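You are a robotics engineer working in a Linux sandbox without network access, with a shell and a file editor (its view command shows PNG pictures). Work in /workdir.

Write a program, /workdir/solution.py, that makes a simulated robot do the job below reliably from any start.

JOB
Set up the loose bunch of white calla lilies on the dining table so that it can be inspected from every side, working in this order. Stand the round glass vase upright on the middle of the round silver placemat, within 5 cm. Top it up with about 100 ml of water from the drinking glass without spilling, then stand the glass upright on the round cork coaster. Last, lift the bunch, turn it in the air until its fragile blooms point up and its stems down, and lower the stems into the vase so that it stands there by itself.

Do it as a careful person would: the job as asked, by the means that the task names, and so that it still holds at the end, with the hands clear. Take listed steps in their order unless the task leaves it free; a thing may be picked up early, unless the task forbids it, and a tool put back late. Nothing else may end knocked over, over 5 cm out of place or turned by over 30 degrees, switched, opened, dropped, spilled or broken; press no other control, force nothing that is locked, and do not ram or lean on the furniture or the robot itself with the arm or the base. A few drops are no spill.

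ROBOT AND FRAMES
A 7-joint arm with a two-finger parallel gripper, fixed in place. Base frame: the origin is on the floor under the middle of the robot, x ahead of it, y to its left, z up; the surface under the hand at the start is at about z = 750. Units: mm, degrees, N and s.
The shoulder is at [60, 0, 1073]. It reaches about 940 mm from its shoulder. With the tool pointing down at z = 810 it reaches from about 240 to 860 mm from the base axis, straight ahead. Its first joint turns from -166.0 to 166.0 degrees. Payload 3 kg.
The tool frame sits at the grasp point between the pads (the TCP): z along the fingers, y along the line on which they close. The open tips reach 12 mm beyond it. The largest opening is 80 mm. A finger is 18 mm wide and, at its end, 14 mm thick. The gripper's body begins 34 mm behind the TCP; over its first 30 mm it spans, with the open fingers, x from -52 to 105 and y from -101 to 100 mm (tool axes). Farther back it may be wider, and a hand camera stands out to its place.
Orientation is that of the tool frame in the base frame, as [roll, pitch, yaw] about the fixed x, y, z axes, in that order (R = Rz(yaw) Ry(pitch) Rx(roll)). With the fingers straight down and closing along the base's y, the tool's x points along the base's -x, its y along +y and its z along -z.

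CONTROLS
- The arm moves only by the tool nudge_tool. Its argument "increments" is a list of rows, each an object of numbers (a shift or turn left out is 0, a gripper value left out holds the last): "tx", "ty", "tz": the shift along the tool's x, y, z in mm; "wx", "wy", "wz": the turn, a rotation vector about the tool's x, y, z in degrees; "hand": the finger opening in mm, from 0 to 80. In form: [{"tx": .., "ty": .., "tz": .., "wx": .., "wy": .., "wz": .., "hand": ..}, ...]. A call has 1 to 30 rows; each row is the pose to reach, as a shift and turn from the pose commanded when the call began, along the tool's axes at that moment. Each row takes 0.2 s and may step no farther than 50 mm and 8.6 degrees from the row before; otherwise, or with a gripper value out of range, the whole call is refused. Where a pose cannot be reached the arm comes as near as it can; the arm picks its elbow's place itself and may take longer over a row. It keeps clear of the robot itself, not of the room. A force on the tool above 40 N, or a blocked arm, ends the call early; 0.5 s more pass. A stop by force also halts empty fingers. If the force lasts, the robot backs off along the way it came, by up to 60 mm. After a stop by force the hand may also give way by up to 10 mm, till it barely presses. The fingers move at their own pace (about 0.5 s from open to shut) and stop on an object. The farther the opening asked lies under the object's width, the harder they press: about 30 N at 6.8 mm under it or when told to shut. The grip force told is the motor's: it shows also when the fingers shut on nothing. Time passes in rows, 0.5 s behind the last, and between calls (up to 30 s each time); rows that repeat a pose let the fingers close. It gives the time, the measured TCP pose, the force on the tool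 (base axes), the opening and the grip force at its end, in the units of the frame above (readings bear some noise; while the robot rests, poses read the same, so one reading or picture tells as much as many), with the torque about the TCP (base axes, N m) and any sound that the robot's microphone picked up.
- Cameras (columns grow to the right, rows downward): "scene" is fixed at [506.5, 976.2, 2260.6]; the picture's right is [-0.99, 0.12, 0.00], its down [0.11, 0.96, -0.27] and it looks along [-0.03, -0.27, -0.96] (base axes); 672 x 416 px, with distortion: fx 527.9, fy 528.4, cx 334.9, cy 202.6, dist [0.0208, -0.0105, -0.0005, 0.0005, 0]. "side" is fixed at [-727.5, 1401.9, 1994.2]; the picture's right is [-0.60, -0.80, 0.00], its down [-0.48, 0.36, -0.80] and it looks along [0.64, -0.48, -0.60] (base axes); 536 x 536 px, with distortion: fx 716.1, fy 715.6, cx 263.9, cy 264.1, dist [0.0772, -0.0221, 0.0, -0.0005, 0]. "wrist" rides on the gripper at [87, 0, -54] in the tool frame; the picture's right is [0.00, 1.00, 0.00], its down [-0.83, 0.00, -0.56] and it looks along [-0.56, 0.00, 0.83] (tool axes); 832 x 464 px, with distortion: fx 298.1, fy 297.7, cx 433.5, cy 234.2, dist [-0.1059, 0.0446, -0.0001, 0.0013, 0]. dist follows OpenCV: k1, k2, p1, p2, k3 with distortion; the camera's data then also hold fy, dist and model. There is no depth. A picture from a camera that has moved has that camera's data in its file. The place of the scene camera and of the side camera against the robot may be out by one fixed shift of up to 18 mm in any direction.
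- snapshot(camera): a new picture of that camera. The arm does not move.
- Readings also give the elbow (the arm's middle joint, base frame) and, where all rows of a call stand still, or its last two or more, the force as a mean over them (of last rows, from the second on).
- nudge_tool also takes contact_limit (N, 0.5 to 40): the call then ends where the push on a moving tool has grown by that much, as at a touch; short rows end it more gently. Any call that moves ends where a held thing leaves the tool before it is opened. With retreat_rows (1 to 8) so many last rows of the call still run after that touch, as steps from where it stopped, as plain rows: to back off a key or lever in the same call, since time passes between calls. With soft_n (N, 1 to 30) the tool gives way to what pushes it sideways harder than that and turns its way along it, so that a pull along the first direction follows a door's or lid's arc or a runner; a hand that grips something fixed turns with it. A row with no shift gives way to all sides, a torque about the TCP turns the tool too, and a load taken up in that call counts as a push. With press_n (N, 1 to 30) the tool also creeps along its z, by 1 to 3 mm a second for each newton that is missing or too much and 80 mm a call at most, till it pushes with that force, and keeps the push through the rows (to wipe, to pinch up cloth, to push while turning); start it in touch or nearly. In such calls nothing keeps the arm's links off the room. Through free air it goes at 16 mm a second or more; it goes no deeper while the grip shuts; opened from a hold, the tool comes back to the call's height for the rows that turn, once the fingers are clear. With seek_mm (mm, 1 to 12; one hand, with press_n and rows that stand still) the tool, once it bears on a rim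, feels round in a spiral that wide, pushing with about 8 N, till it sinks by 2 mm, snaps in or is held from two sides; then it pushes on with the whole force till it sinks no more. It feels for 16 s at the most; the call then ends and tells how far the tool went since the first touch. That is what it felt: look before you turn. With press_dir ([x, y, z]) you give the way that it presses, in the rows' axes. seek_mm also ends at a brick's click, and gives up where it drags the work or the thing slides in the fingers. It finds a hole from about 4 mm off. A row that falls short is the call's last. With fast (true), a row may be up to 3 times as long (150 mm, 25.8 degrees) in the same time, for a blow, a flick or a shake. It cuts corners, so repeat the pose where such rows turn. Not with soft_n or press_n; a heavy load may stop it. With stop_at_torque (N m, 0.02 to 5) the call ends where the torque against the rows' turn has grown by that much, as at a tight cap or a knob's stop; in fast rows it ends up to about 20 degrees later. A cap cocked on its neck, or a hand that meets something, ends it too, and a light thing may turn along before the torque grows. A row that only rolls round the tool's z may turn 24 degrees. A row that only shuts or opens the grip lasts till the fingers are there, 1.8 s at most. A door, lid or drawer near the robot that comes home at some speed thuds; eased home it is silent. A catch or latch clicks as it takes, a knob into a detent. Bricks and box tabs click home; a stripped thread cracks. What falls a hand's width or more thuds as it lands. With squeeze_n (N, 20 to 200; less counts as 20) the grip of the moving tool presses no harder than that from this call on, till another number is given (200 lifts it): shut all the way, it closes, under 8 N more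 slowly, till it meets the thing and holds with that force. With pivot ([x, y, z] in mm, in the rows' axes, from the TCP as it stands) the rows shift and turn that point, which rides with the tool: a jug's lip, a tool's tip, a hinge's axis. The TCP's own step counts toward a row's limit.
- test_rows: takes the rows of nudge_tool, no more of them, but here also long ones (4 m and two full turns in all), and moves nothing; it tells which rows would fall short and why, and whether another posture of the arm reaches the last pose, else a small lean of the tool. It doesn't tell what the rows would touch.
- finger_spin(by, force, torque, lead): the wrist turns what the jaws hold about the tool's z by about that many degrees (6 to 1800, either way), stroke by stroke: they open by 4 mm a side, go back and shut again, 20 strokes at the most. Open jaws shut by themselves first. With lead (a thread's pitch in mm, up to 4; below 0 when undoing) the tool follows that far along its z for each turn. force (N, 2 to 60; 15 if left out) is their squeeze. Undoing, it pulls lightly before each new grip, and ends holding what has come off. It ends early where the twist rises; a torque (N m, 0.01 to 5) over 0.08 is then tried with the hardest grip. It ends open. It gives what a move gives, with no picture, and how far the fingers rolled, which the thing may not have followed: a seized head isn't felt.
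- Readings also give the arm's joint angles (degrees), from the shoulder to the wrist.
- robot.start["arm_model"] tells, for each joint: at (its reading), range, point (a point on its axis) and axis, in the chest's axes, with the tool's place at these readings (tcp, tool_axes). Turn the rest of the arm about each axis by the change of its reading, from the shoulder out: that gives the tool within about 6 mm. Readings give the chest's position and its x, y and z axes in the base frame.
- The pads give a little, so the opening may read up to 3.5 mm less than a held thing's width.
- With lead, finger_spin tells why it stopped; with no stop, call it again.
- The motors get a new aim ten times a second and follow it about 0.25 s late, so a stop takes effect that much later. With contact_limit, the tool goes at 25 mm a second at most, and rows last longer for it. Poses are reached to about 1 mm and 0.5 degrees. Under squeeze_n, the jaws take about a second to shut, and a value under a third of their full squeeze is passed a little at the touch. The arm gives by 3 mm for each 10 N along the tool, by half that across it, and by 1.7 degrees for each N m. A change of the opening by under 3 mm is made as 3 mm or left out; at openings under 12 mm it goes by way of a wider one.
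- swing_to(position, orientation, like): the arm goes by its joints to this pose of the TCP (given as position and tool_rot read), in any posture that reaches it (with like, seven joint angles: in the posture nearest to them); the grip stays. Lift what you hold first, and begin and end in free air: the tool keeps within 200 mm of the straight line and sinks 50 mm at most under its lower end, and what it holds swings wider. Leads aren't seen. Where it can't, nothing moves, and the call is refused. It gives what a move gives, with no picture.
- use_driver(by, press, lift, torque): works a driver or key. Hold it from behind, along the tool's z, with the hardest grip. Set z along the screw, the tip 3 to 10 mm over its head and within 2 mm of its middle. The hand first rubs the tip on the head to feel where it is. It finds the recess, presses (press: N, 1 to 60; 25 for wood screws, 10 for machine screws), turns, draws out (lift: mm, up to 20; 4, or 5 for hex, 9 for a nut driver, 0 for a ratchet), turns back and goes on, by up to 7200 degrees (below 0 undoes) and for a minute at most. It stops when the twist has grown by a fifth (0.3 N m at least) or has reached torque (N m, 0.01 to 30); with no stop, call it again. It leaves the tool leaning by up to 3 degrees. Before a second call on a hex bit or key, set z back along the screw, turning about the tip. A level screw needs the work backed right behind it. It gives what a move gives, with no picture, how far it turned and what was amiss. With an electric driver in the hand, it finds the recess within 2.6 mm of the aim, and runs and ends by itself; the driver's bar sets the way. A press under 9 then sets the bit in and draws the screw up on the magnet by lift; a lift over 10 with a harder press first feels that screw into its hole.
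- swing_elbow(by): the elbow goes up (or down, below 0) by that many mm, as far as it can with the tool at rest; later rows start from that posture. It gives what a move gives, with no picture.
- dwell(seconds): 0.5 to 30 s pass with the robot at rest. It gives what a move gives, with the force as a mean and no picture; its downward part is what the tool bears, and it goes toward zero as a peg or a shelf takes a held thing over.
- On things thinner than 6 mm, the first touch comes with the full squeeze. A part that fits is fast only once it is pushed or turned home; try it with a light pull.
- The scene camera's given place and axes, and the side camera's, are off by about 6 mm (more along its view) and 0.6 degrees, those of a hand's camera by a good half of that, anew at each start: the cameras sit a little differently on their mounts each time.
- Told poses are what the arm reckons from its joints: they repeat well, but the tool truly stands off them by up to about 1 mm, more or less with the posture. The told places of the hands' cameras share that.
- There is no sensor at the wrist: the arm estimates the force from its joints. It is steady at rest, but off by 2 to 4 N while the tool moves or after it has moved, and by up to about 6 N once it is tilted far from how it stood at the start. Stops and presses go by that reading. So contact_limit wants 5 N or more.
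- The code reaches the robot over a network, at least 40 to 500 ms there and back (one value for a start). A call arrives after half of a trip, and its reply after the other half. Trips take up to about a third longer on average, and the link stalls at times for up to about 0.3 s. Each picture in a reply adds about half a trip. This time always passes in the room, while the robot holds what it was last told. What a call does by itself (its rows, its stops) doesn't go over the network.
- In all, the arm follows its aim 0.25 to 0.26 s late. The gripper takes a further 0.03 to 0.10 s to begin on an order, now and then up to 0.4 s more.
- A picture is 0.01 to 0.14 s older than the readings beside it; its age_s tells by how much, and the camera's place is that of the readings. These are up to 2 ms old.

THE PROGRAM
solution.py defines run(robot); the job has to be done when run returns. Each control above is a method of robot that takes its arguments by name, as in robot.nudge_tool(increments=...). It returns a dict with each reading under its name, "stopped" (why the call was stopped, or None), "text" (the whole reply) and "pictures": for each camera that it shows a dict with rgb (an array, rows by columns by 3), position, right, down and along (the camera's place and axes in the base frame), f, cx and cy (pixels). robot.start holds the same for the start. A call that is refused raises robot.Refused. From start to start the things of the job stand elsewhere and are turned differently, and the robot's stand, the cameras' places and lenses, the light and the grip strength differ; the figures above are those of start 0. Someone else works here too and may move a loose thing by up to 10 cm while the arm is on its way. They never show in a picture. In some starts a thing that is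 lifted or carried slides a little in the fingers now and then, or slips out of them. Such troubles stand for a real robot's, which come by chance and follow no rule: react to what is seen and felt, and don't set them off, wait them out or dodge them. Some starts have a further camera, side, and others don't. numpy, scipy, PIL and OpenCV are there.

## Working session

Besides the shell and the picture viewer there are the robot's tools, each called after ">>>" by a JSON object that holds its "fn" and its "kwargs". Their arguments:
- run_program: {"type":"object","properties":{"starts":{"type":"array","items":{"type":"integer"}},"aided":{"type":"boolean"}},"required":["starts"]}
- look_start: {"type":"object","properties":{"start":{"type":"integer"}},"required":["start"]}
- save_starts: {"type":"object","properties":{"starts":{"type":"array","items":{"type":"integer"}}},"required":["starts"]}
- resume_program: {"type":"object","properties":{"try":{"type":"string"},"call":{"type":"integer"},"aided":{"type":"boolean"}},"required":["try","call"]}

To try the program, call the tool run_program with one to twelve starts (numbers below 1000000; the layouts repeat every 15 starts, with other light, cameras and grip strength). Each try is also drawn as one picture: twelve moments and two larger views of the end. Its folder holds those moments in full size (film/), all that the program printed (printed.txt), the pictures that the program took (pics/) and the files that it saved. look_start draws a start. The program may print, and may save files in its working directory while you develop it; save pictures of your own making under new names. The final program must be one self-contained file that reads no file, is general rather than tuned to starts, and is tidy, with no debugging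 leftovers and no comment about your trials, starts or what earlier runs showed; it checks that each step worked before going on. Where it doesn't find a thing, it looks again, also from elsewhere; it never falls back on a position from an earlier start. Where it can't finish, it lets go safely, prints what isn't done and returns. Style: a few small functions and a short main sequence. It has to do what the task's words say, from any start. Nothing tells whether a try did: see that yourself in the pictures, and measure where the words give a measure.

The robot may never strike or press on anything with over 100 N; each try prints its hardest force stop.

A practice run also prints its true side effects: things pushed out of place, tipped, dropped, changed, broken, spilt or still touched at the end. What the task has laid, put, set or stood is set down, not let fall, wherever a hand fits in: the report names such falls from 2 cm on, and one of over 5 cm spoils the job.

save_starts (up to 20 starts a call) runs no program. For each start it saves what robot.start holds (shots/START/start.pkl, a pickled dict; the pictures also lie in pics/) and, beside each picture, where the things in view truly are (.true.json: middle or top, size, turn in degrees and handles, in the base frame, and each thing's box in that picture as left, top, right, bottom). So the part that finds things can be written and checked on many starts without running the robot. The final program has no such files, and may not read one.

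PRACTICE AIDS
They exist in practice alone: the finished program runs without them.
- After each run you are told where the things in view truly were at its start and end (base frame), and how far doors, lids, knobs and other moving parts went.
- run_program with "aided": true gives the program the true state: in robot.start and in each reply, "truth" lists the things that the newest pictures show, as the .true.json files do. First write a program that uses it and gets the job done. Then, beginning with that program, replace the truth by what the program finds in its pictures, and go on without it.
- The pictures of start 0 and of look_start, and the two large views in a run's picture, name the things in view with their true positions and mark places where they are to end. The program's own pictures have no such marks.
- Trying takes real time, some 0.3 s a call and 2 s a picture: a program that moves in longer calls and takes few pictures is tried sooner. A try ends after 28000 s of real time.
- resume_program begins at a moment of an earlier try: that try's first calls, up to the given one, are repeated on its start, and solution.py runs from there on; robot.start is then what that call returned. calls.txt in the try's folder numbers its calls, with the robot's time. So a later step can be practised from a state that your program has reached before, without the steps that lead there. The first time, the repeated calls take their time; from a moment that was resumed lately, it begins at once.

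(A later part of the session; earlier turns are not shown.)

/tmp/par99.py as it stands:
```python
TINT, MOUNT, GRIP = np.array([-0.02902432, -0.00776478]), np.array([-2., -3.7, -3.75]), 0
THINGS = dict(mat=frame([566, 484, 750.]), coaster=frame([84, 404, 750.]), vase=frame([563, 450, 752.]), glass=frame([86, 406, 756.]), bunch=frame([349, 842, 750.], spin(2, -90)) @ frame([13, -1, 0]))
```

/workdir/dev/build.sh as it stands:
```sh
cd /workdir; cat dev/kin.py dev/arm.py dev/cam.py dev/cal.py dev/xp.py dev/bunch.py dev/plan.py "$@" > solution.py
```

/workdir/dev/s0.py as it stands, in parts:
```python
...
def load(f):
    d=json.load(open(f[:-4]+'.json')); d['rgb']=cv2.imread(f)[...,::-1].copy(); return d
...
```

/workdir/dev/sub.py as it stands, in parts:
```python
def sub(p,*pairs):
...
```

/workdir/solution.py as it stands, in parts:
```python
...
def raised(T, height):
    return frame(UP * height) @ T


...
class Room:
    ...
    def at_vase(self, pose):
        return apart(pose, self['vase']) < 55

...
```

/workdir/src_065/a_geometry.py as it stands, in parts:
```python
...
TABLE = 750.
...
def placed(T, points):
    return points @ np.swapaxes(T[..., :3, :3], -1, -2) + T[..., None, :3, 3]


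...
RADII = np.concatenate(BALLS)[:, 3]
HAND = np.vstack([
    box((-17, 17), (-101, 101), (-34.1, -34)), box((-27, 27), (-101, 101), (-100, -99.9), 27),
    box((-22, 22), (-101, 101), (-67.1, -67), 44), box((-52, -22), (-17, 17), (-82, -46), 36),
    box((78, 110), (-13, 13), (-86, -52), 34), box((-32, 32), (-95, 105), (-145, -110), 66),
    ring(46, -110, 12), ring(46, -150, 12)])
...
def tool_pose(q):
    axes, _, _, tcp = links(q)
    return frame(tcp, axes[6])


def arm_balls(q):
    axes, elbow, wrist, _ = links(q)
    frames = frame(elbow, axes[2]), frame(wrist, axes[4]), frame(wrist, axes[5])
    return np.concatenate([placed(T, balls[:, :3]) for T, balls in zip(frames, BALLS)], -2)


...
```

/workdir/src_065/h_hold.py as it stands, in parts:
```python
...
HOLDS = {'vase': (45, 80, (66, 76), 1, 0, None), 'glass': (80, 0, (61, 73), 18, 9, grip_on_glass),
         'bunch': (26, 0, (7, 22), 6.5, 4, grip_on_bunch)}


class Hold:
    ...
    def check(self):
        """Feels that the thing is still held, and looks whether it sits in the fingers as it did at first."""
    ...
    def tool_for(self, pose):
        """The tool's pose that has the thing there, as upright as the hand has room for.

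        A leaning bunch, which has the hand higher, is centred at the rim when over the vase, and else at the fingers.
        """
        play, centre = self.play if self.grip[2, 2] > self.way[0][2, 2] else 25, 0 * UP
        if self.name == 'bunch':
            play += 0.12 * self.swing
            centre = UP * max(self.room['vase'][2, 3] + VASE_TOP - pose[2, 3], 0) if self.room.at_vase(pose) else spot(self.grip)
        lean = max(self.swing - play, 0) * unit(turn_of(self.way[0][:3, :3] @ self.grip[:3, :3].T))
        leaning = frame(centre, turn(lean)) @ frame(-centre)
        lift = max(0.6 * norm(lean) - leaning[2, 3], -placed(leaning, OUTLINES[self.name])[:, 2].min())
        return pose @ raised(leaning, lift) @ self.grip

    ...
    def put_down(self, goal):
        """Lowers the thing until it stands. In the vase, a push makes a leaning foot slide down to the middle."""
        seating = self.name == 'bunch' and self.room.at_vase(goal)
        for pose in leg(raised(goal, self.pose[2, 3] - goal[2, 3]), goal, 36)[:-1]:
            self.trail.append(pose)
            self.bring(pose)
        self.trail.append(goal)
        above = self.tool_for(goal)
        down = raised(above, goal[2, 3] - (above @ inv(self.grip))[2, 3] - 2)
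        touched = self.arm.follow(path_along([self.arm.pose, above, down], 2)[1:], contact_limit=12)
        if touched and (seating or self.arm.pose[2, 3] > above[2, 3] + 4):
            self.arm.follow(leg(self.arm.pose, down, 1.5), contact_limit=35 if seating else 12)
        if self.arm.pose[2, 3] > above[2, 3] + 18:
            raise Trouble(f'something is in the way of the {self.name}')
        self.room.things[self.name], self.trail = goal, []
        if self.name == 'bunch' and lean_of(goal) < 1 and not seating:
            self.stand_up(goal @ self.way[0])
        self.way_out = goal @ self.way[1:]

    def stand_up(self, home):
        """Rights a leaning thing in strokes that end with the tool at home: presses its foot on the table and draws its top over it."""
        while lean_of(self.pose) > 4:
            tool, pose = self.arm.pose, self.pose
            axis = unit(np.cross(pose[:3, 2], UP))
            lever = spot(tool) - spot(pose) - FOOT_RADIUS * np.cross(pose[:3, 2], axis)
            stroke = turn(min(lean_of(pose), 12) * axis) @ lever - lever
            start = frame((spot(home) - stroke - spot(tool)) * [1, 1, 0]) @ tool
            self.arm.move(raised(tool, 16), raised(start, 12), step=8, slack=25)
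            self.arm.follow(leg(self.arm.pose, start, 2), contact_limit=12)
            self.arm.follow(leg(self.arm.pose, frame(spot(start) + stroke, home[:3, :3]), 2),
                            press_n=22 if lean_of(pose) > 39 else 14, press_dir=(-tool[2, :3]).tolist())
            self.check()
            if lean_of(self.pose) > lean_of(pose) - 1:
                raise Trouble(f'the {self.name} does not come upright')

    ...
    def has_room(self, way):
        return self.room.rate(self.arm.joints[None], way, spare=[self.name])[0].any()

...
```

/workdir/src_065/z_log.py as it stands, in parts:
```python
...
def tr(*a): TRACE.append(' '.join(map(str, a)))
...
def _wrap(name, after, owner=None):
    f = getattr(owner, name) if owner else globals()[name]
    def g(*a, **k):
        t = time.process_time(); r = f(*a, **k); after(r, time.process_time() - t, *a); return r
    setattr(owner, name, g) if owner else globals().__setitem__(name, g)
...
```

```bash
cd /workdir; cut -c1-210 runs/066_start99/trace.txt | grep -v "locate\|refine" | head -70; head -24 runs/066_start99/calls.txt | tr '\n' ';'
```

```text
   held bunch t 406 call 1 pic 1 [ 43.4  43.6 121.7] swing [-46. -58.  -4.] tilt 69.6 low 102 N 33.8 | true 67 -149.0 err [ 3. -3.  2.]
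   held bunch t 418 call 3 pic 2 [ 43.4  43.6 121.7] swing [-45.5 -59.3  -3.5] tilt 58.7 low 129 N 33.8 | true 56 -97.0 err [ 2. -3.  2.]
   held bunch t 421 call 5 pic 3 [ 43.5  43.5 122.6] swing [-45.5 -58.4  -3.1] tilt 58.1 low 95 N 33.6 | true 56 -130.0 err [ 3. -3.  2.]
STOP bunch 430.3 stopped in row 5: the arm was blocked (hand on something outside); the commanded pose is n [368. 717. 907.] [-3.9, 3.9, -4.6]
MOVED vase [3. 4. 0.] in bunch t 430.3 tcp [368. 717. 907.] from [560.0, 449.0, 806.0] yaw -116.0 -116.0 pic 3
MOVED mat [4. 3. 0.] in bunch t 430.3 tcp [368. 717. 907.] from [566.0, 484.0, 751.0] yaw -90.0 -91.0 pic 3
STOP bunch 437.2 stopped in row 5: the arm was blocked (hand on something outside); the commanded pose is n [359. 739. 910.] [-3.6, 2.6, -5.4]
   held bunch t 437 call 12 pic 4 [ 43.5  43.5 122.6] swing [-43.5 -58.1  -1.5] tilt 55.4 low 43 N 34.1 | true 53 -174.0 err [ 2. -4.  1.]
STOP bunch 444.4 stopped in row 4: the arm was blocked (hand on something outside); the commanded pose is n [358. 739. 913.] [-3.6, 1.7, -6.2]
   held bunch t 444 call 17 pic 5 [ 43.5  43.5 122.6] swing [-44.5 -59.2  -1.4] tilt 55.6 low 46 N 33.9 | true 54 -173.0 err [ 2. -4.  3.]
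TROUBLE the bunch does not come upright
MOVED vase [-2. -9.  0.] in bunch t 448.8 tcp [372. 714. 902.] from [564.0, 455.0, 806.0] yaw -117.0 -115.0 pic 5
MOVED mat [-3. -9.  0.] in bunch t 448.8 tcp [372. 714. 902.] from [571.0, 490.0, 751.0] yaw -91.0 -89.0 pic 5
MOVED vase [  1. -11.   0.] in bunch t 450.6 tcp [377. 670. 883.] from [562.0, 446.0, 806.0] yaw -115.0 -101.0 pic 5
survey t 470.1 pic 7 ma -3,0 co 2,1 va -0,-2 gl -1,0 cpu 1
survey t 477.6 pic 9 bu 0,-109 10° cpu 10
travel t 500.2 best 9.7 az -116 grip [ 47.  40. 122.] [  -7.   35.   99.  100.  -70.   57. -130.]
  again pic 10 bu 0,-109 10°
  again pic 11 bu 0,-109 10°
  again pic 12 bu 2,-109 10°
  again pic 13 bu 1,-111 11°
  again pic 14 bu 1,-112 11°
   held bunch t 522 call 55 pic 15 [ 47.   39.5 122. ] swing [-2.  3.  4.] tilt 47.4 low 16 N 34.2 | true 48 -166.0 err [-1. -0. -5.]
  best_of 5.3 cpu 1
   held bunch t 525 call 57 pic 16 [ 47.   39.5 122. ] swing [-2.  3.  4.] tilt 48.7 low 37 N 33.6 | true 49 -151.0 err [-0. -0. -5.]
   held bunch t 528 call 59 pic 17 [ 47.   39.5 122. ] swing [-2.1  2.   5. ] tilt 50.0 low 97 N 33.7 | true 50 -94.0 err [-1. -1. -6.]
   held bunch t 532 call 61 pic 18 [ 47.   39.5 122. ] swing [-2.  2.  4.] tilt 49.0 low 154 N 33.9 | true 49 -35.0 err [-0. -1. -6.]
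   held bunch t 536 call 63 pic 19 [ 47.   39.5 122. ] swing [-2.1  2.   5. ] tilt 41.6 low 152 N 34.5 | true 41 -18.0 err [ 0. -0. -6.]
   held bunch t 540 call 65 pic 20 [ 47.   39.5 122. ] swing [-2.  3.  5.] tilt 31.3 low 147 N 34.0 | true 32 11.0 err [ 3.  1. -4.]
   held bunch t 544 call 67 pic 21 [ 47.   39.5 122. ] swing [-1.1  0.9  5. ] tilt 24.0 low 145 N 33.8 | true 24 47.0 err [ 2.  1. -5.]
   held bunch t 548 call 69 pic 22 [ 47.   39.5 122. ] swing [-1.1 -0.   4. ] tilt 12.1 low 141 N 34.1 | true 11 101.0 err [ 4.  0. -6.]
   held bunch t 552 call 71 pic 23 [ 47.   39.5 122. ] swing [-1.1 -0.   4. ] tilt 0.4 low 138 N 33.5 | true 1 136.0 err [ 5. -1. -6.]
   held bunch t 555 call 73 pic 24 [ 47.   39.5 122. ] swing [-1.1  1.   4. ] tilt 1.1 low 108 N 34.0 | true 1 105.0 err [ 5. -1. -4.]
   held bunch t 558 call 75 pic 25 [ 47.   39.5 122. ] swing [-1.1  1.   4. ] tilt 0.1 low 74 N 34.3 | true 1 72.0 err [ 4. -1. -4.]
   held bunch t 561 call 77 pic 26 [ 47.   39.5 122. ] swing [-1.1 -0.   4. ] tilt 0.9 low 40 N 34.0 | true 1 40.0 err [ 5. -1. -5.]
bunch put_down t 566.7 az 145 off [ 0.1  0.4 -2.5] [-1.2, -1.1, -3.9]
in vase True [563. 432. 759.] lean 0
survey t 600.2 pic 30 ma -5,-2 co 1,2 gl -1,-0 cpu 1
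1 0.2 s snapshot;2 0.9 s snapshot;3 1.4 s snapshot;4 2.1 s snapshot;5 2.8 s snapshot;6 6.3 s swing_to;7 8.4 s swing_to;8 8.7 s snapshot;9 11.3 s swing_to;10 11.6 s snapshot;11 12.6 s snapshot;12 15.9 s swing_to;13 16.2 s snapshot;14 18.8 s swing_to;15 19.1 s snapshot;16 22.2 s swing_to;17 24.0 s swing_to;18 24.4 s snapshot;19 26.6 s swing_to;20 27.1 s snapshot;21 29.8 s swing_to;22 30.1 s snapshot;23 32.8 s swing_to;24 33.2 s snapshot;
```

View /workdir/runs/066_start99/film.png

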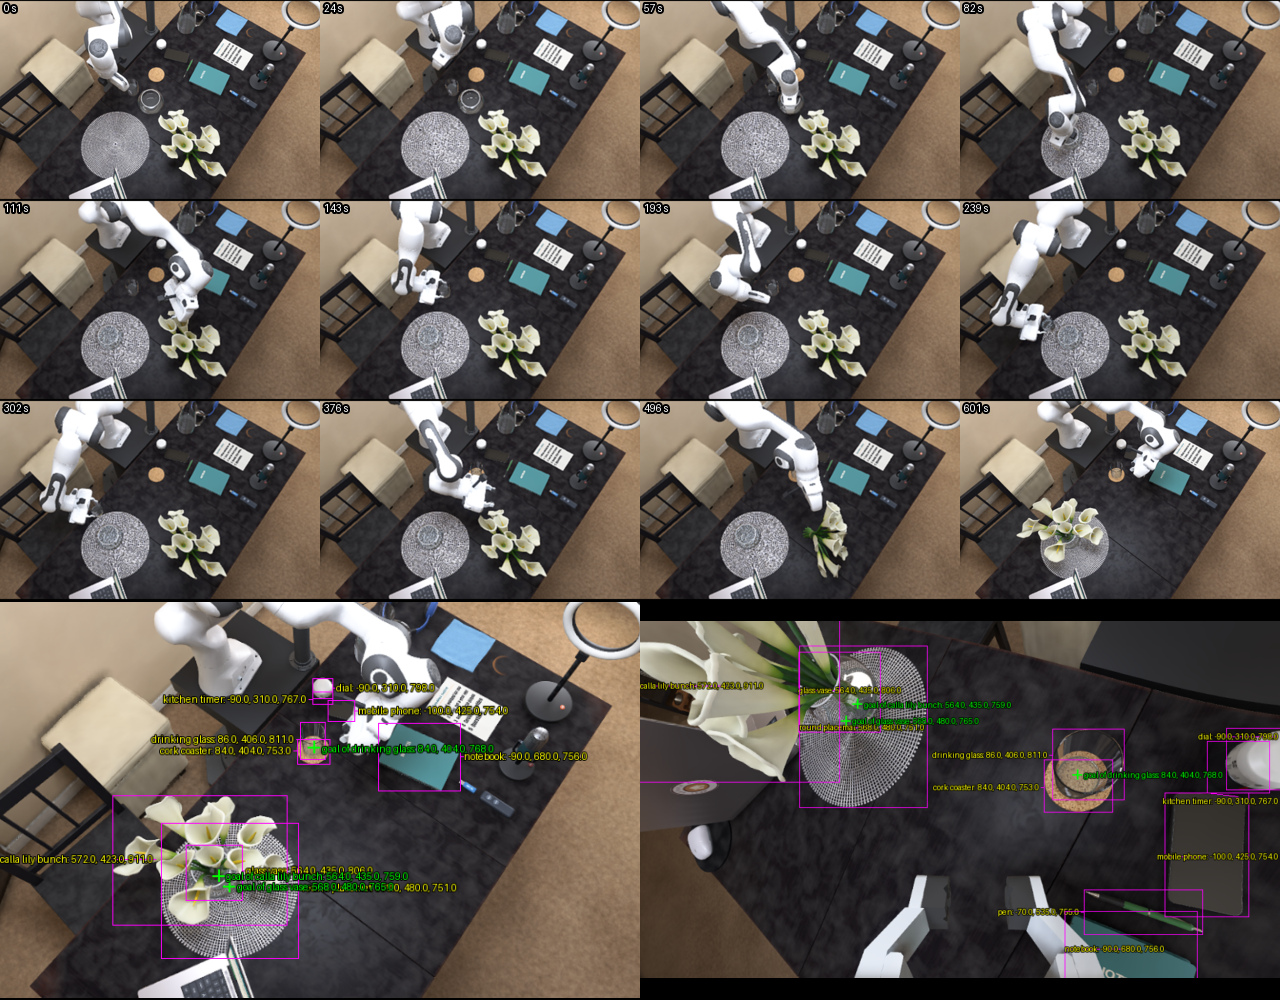

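```bash
cd /workdir; export OMP_NUM_THREADS=1 OPENBLAS_NUM_THREADS=1; python3 - <<'E'
exec(open('/workdir/dev/s0.py').read())
for r,n in (('066_start99',5),('059_start69',16),('061_start22',10),('047_start49',9)):
    L=pickle.load(open(f'runs/{r}/log.pkl','rb')); print(r)
    for k,e in enumerate(L[:n]):
        q=np.array(e['q']); b=arm_balls(q); h=b[:,2]-RADII-TABLE; T=tool_pose(q); hp=placed(T,HAND)
        print('  ',k+1,np.round(e['p']),'dip %.0f'%np.degrees(np.arcsin(-T[2,2])),'arm %.0f'%h.min(),h.argmin(),b[h.argmin()].round(),'hand %.0f'%(hp[:,2].min()-TABLE),hp[hp[:,2].argmin()].round())
for r in ('062_start78','062_start80','062_start86','062_start132'):
    L=pickle.load(open(f'runs/{r}/log.pkl','rb')); E=[e for e in L if e['gap']<20]; print(r)
    for e in (E[0],E[-1]):
        q=np.array(e['q']); b=arm_balls(q); h=b[:,2]-RADII-TABLE; T=tool_pose(q); hp=placed(T,HAND)
        print('  ',np.round(e['p']),'dip %.0f'%np.degrees(np.arcsin(-T[2,2])),'arm %.0f'%h.min(),h.argmin(),'hand %.0f'%(hp[:,2].min()-TABLE))
E
grep "held\|stroke\|STOP\|TROUBLE" runs/059_start69/trace.txt | head -24 | cut -c1-190
```

```text
066_start99
   1 [388. 782. 950.] dip -15 arm 89 16 [447. 545. 887.] hand 99 [502. 683. 849.]
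   2 [367. 712. 992.] dip -27 arm 80 16 [453. 504. 878.] hand 117 [486. 653. 867.]
   3 [366. 712. 959.] dip -26 arm 49 16 [450. 503. 847.] hand 85 [484. 652. 835.]
   4 [359. 739. 910.] dip -28 arm -7 16 [445. 533. 791.] hand 35 [480. 683. 785.]
   5 [358. 739. 913.] dip -29 arm -7 16 [445. 536. 791.] hand 39 [480. 685. 789.]
059_start69
   1 [389. 781. 952.] dip -14 arm 90 16 [448. 544. 888.] hand 99 [503. 682. 849.]
   2 [366. 710. 965.] dip -24 arm 63 16 [426. 488. 861.] hand 91 [474. 632. 841.]
   3 [366. 710. 965.] dip -24 arm 63 16 [426. 488. 861.] hand 91 [474. 632. 841.]
   4 [366. 711. 939.] dip -24 arm 36 16 [426. 490. 834.] hand 64 [473. 634. 814.]
   5 [366. 711. 939.] dip -24 arm 36 16 [426. 490. 834.] hand 64 [473. 634. 814.]
   6 [366. 712. 909.] dip -25 arm 6 16 [428. 492. 804.] hand 34 [475. 637. 784.]
   7 [367. 711. 924.] dip -25 arm 21 16 [430. 490. 819.] hand 49 [476. 635. 799.]
   8 [346. 737. 921.] dip -25 arm 17 16 [408. 517. 815.] hand 46 [454. 662. 796.]
   9 [345. 736. 910.] dip -24 arm 7 16 [407. 515. 805.] hand 35 [454. 660. 785.]
   10 [362. 712. 909.] dip -16 arm 44 16 [437. 481. 842.] hand 56 [483. 623. 806.]
   11 [362. 712. 909.] dip -16 arm 44 16 [437. 481. 842.] hand 56 [483. 623. 806.]
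   12 [362. 708. 912.] dip -14 arm 53 16 [436. 476. 851.] hand 61 [482. 616. 811.]
   13 [349. 738. 920.] dip -15 arm 56 16 [425. 507. 854.] hand 68 [471. 649. 818.]
   14 [350. 739. 909.] dip -15 arm 44 16 [424. 508. 842.] hand 56 [470. 650. 806.]
   15 [364. 710. 904.] dip -15 arm 40 16 [439. 480. 838.] hand 52 [485. 621. 802.]
   16 [364. 710. 904.] dip -15 arm 40 16 [439. 480. 838.] hand 52 [485. 621. 802.]
061_start22
   1 [336. 783. 951.] dip -14 arm 91 16 [397. 546. 889.] hand 99 [450. 685. 849.]
   2 [335. 755. 968.] dip -24 arm 70 16 [392. 530. 868.] hand 90 [437. 674. 840.]
   3 [334. 754. 945.] dip -23 arm 47 16 [391. 529. 845.] hand 67 [435. 673. 817.]
   4 [ 366.  322. 1017.] dip 38 arm 309 19 [ 374.  207. 1107.] hand 242 [454. 266. 992.]
   5 [ 315.  435. 1061.] dip 53 arm 379 19 [ 319.  345. 1177.] hand 315 [ 334.  366. 1065.]
   6 [ 312.  643. 1118.] dip 35 arm 405 19 [ 338.  526. 1203.] hand 350 [ 323.  575. 1100.]
   7 [ 200.  760. 1133.] dip 75 arm 400 2 [  56.  108. 1212.] hand 405 [ 111.  680. 1155.]
   8 [ 324.  512. 1101.] dip 29 arm 375 19 [ 310.  384. 1173.] hand 293 [ 369.  414. 1043.]
   9 [323. 512. 902.] dip 29 arm 175 19 [309. 384. 973.] hand 93 [368. 413. 843.]
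   10 [339. 581. 878.] dip 30 arm 152 19 [320. 454. 950.] hand 71 [381. 481. 821.]
047_start49
   1 [336. 781. 950.] dip -14 arm 89 16 [395. 544. 887.] hand 99 [450. 682. 849.]
   2 [336. 781. 950.] dip -14 arm 89 16 [395. 544. 887.] hand 99 [450. 682. 849.]
   3 [299. 873. 930.] dip -18 arm 56 16 [366. 642. 854.] hand 71 [415. 784. 821.]
   4 [300. 873. 931.] dip -18 arm 57 16 [369. 644. 855.] hand 72 [416. 786. 822.]
   5 [319. 850. 907.] dip -18 arm 29 16 [385. 620. 827.] hand 45 [433. 762. 795.]
   6 [335. 821. 900.] dip -18 arm 23 16 [401. 592. 821.] hand 39 [449. 734. 789.]
   7 [347. 795. 886.] dip -19 arm 7 16 [414. 565. 805.] hand 23 [461. 708. 773.]
   8 [350. 781. 879.] dip -19 arm -1 16 [417. 551. 797.] hand 15 [464. 694. 765.]
   9 [339. 789. 882.] dip -19 arm -1 16 [376. 554. 797.] hand 16 [440. 690. 766.]
062_start78
   [439. 782. 872.] dip -14 arm 14 16 hand 21
   [663. 415. 915.] dip -15 arm 53 16 hand 61
062_start80
   [ 779. -289.  872.] dip -14 arm 14 16 hand 23
   [ 422. -519.  914.] dip -15 arm 49 16 hand 61
062_start86
   [438. 781. 872.] dip -14 arm 14 16 hand 22
   [666. 421. 920.] dip -16 arm 51 16 hand 64
062_start132
   [406. 302. 872.] dip -14 arm 13 16 hand 22
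   [705. 414. 923.] dip -16 arm 55 16 hand 68
   held bunch t 398 call 1 pic 1 [ 45.2  43.7 134.3] swing [ -7. -56.  -6.] tilt 55.0 low 77 N 20.8 | true 54 -136.0 err [ 1. -1.  0.]
   held bunch t 402 call 4 pic 3 [ 45.2  43.7 134.3] swing [ -9.3 -56.1  -5.9] tilt 45.8 low 80 N 20.9 | true 44 -106.0 err [ 0. -2.  0.]
   held bunch t 406 call 7 pic 5 [ 45.   43.9 135.2] swing [ -9.3 -56.1  -5.9] tilt 45.6 low 53 N 20.4 | true 44 -132.0 err [-0. -2. -1.]
STOP bunch 412.5 stopped in row 21: the force on the tool changed by as much as was asked; the commanded po [366. 712. 909.] [0.6, -1.0, 1.7]
   held bunch t 426 call 18 pic 11 [ 45.   43.9 135.2] swing [ -5.2 -37.6   2.4] tilt 35.5 low 17 N 21.3 | true 35 -133.0 err [-1. -4. -1.]
   held bunch t 439 call 27 pic 16 [ 46.4  44.2 129.9] swing [ -1.1 -27.6   1.6] tilt 25.0 low 12 N 21.5 | true 24 -95.0 err [-0. -2. -0.]
   held bunch t 456 call 36 pic 21 [ 46.4  44.2 129.9] swing [  2.4 -19.7   2.9] tilt 16.5 low 7 N 20.8 | true 15 -60.0 err [-0. -1. -2.]
   held bunch t 468 call 45 pic 26 [ 46.4  44.2 129.9] swing [ 3.5 -8.7  1.4] tilt 5.4 low -0 N 20.8 | true 4 -20.0 err [ 1. -0. -2.]
   held bunch t 480 call 54 pic 31 [ 46.4  44.2 129.9] swing [ 2.5 -3.7  1.4] tilt 1.5 low -3 N 20.1 | true 0 -3.0 err [ 2. -0. -3.]
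      stroke 9.4 [363. 711. 878.] [0.9, 0.4, 11.8] foot [314. 751. 747.] lean 2
```

```bash
cd /workdir; export OMP_NUM_THREADS=1 OPENBLAS_NUM_THREADS=1; python3 - <<'E'
exec(open('/workdir/dev/sub.py').read())
sub('h_hold.py',('''        seating = self.name == 'bunch' and self.room.at_vase(goal)
''','''        seating = self.name == 'bunch' and self.room.at_vase(goal)
        if self.name == 'bunch' and not seating and self.swing > 20:
            self.limit_play(goal)
'''),
('''    def stand_up(self, home):
        """Rights a leaning thing in strokes that end with the tool at home: presses its foot on the table and draws its top over it."""
''','''    def limit_play(self, goal):
        """Turns the hand less against the swing as long as the wrist would touch something at the goal."""
        while self.play > -PLAY_PER_SWING * self.swing and not self.has_room([self.arm.pose, raised(self.tool_for(goal), -6)]):
            self.play -= 1.5

    def stand_up(self, home):
        """Rights a leaning thing in strokes that end with the tool at home: presses its foot on the table and draws its top over it."""
        self.check()
'''),
("play += 0.12 * self.swing","play += PLAY_PER_SWING * self.swing"),
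("""'bunch': (26, 0, (7, 22), 6.5, 4, grip_on_bunch)}
""","""'bunch': (26, 0, (7, 22), 6.5, 4, grip_on_bunch)}
PLAY_PER_SWING = 0.12
"""))
E
cat > /tmp/lp.py <<'E'
_wrap('limit_play', lambda r, t, h, *a: tr('      play', h.play), Hold)
FULL = False
E
sh build.sh src/z_log.py /tmp/probe4.py /tmp/par99.py /tmp/each.py /tmp/lp.py; python3 -c "import ast;ast.parse(open('solution.py').read())"
```

```text
(no output)
```

>>> {"fn": "resume_program", "kwargs": {"try": "065_start99", "call": 233, "aided": true}}

```text
start 99: the program ran to its end; ended at 487 s after 44 calls; force stops 0; side effects: none; picture: runs/067_start99/film.png
truly, at the start (base frame, mm): glass vase middle [260.0, 500.0, 805.0], turned -90.0 degrees; round placemat middle [566.0, 484.0, 751.0], turned -90.0 degrees; drinking glass middle [259.0, 362.0, 805.0], turned -43.0 degrees; cork coaster middle [84.0, 404.0, 753.0], turned -136.0 degrees; calla lily bunch middle [349.0, 842.0, 903.0], turned -90.0 degrees; glass vase top [260.0, 500.0, 757.0], turned -90.0 degrees
truly, at the end (base frame, mm): glass vase middle [560.0, 449.0, 806.0], turned -116.0 degrees; round placemat middle [566.0, 484.0, 751.0], turned -90.0 degrees; drinking glass middle [86.0, 406.0, 811.0], turned -23.0 degrees; cork coaster middle [84.0, 404.0, 753.0], turned -136.0 degrees; calla lily bunch middle [355.0, 797.0, 863.0], turned -144.0 degrees; glass vase top [560.0, 449.0, 759.0], turned -116.0 degrees
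truly, parts that move: laptop lid turns from 0 (shut) to 105 (open) degrees: 101.5 at the start, 101.5 to 101.5 on the way, 101.5 at the end; escape key slides from 0 (shut) to 2 (open) mm: -0 at the start, -0 to -0 on the way, -0 at the end; dim key slides from 0 (shut) to 2 (open) mm: -0 at the start, -0 to -0 on the way, -0 at the end; bright key slides from 0 (shut) to 2 (open) mm: -0 at the start, -0 to -0 on the way, -0 at the end; grave key slides from 0 (shut) to 2 (open) mm: -0 at the start, -0 to -0 on the way, -0 at the end; mute key slides from 0 (shut) to 2 (open) mm: -0 at the start, -0 to -0 on the way, -0 at the end; 1 key slides from 0 (shut) to 2 (open) mm: -0 at the start, -0 to -0 on the way, -0 at the end; 2 key slides from 0 (shut) to 2 (open) mm: -0 at the start, -0 to -0 on the way, -0 at the end
55.9 [ 370.1  492.2 1134.8]
water [] slip {'bunch': '9mm 61°'} pics 22
```

```bash
cd /workdir; cut -c1-200 runs/067_start99/trace.txt | grep -v "locate\|refine" | head -60
```

```text
   held bunch t 406 call 1 pic 1 [ 43.4  43.6 121.7] swing [-46. -58.  -4.] tilt 69.6 low 102 N 33.8 | true 67 -150.0 err [ 3. -3.  2.]
      play -2.0
        after [ 367.  712. 1004.] F [-4.2, 2.9, -5.3] M [0.22, 0.21, -0.64] gap 9.1 true 62 [348.0, 772.0, 952.0] -131.0 pic 2
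   held bunch t 416 call 4 pic 3 [ 43.4  43.6 121.7] swing [-45.5 -58.4  -3.1] tilt 63.8 low 148 N 33.8 | true 62 -92.0 err [ 1. -3.  3.]
        after [366. 712. 969.] F [-4.9, 3.4, -5.3] M [0.18, 0.08, -0.55] gap 9.1 true 61 [347.0, 773.0, 918.0] -132.0 pic 4
   held bunch t 420 call 7 pic 5 [ 43.4  43.6 121.7] swing [-45.5 -58.4  -3.1] tilt 63.6 low 113 N 33.6 | true 61 -126.0 err [ 2. -3.  3.]
STOP bunch 429.4 stopped in row 4: the force on the tool changed by as much as was asked; the commanded pos [366. 712. 901.] [-3.1, 2.4, -1.8]
        after [366. 712. 901.] F [-3.1, 2.4, -1.8] M [0.7, -0.24, -0.3] gap 9.5 true 49 [349.0, 785.0, 863.0] -125.0 pic 6
   held bunch t 429 call 11 pic 7 [ 43.4  43.6 121.7] swing [-46.2 -46.7   1.3] tilt 52.8 low 32 N 33.7 | true 49 -176.0 err [ 3. -6.  2.]
        after [367. 713. 916.] F [-3.7, 4.3, -5.8] M [0.35, 0.19, -0.5] gap 9.5 true 54 [354.0, 782.0, 873.0] -133.0 pic 8
        after [363. 739. 913.] F [-3.1, 1.7, -3.8] M [0.38, -0.19, -0.38] gap 9.1 true 54 [353.0, 808.0, 870.0] -135.0 pic 9
        after [363. 737. 902.] F [-3.1, 1.1, -1.2] M [1.21, 0.06, -0.2] gap 9.5 true 50 [353.0, 810.0, 864.0] -132.0 pic 10
        after [364. 713. 898.] F [1.0, 10.3, 18.3] M [0.76, 0.12, -0.71] gap 9.1 true 48 [353.0, 790.0, 866.0] -128.0 pic 11
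   held bunch t 442 call 20 pic 12 [ 43.4  43.6 121.7] swing [-47.  -34.5   7.2] tilt 49.8 low 29 N 33.6 | true 48 -165.0 err [ 4. -6.  2.]
        after [362. 709. 902.] F [-3.0, 3.3, -4.7] M [0.65, 0.01, -0.52] gap 9.1 true 49 [351.0, 786.0, 868.0] -128.0 pic 13
        after [369. 737. 909.] F [-2.8, 2.5, -5.3] M [0.16, -0.16, -0.28] gap 8.7 true 51 [360.0, 813.0, 874.0] -131.0 pic 14
        after [370. 737. 900.] F [-4.1, 2.2, -1.8] M [0.69, -0.15, -0.41] gap 9.1 true 49 [362.0, 814.0, 866.0] -131.0 pic 15
        after [365. 713. 896.] F [2.3, 9.5, 19.8] M [0.6, 0.38, -0.75] gap 8.7 true 47 [359.0, 793.0, 867.0] -130.0 pic 16
   held bunch t 454 call 29 pic 17 [ 43.4  43.6 121.7] swing [-50.7 -30.2   9.2] tilt 47.7 low 26 N 34.6 | true 47 -159.0 err [ 4. -7.  2.]
        after [362. 710. 899.] F [-4.0, 4.7, -4.0] M [0.42, -0.04, -0.63] gap 9.1 true 48 [356.0, 788.0, 869.0] -131.0 pic 18
        after [373. 736. 908.] F [-4.1, 3.5, -4.6] M [-0.08, 0.03, -0.53] gap 8.7 true 51 [369.0, 813.0, 875.0] -135.0 pic 19
        after [373. 736. 898.] F [-4.1, 1.8, -1.3] M [0.54, -0.2, -0.48] gap 9.1 true 48 [370.0, 814.0, 865.0] -135.0 pic 20
        after [366. 712. 895.] F [2.5, 7.8, 19.1] M [0.73, 0.38, -0.62] gap 9.1 true 47 [366.0, 792.0, 867.0] -135.0 pic 21
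   held bunch t 466 call 38 pic 22 [ 46.   46.7 116.7] swing [-52.7 -30.1   9.7] tilt 48.7 low 26 N 34.1 | true 47 -159.0 err [ 1. -2.  0.]
TROUBLE the bunch does not come upright
```

```bash
cd /workdir && ls src && wc -l src/*.py && diff -r src src_065; cat build.sh
```

```text
a_geometry.py
b_things.py
c_view.py
d_finders.py
e_arm.py
f_room.py
g_look.py
h_hold.py
i_steps.py
j_run.py
z_log.py
  226 src/a_geometry.py
  102 src/b_things.py
  122 src/c_view.py
  188 src/d_finders.py
   66 src/e_arm.py
  154 src/f_room.py
  108 src/g_look.py
  171 src/h_hold.py
  223 src/i_steps.py
   51 src/j_run.py
   70 src/z_log.py
 1481 total
diff -r src/d_finders.py src_065/d_finders.py
143,146c143,145
<     for doubtful, gain, reach in ((0.6, 0.05, [24, 24, 24]), (0.42, 0.2, [56, 80, 32])):
<         if likeness < doubtful:
<             other = fit(anyhow, 0, reach + [0, 0, 0], [8, 8, 8, 4, 4, 4])
<             likeness, found = other if other[0] > likeness + gain else (likeness, found)
---
>     if likeness < 0.6:
>         other = fit(anyhow, 0, [24, 24, 24, 0, 0, 0], [8, 8, 8, 4, 4, 4])
>         likeness, found = other if other[0] > likeness + 0.05 else (likeness, found)
diff -r src/h_hold.py src_065/h_hold.py
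9d8
< PLAY_PER_SWING = 0.12
61c60
<             play += PLAY_PER_SWING * self.swing
---
>             play += 0.12 * self.swing
92,93d90
<         if self.name == 'bunch' and not seating and self.swing > 20:
<             self.limit_play(goal)
110,114d106
<     def limit_play(self, goal):
<         """Turns the hand less against the swing as long as the wrist would touch something at the goal."""
<         while self.play > -PLAY_PER_SWING * self.swing and not self.has_room([self.arm.pose, raised(self.tool_for(goal), -6)]):
<             self.play -= 1.5
< 
117d108
<         self.check()
cd /workdir; cat src/[a-y]_*.py "$@" > solution.py
```

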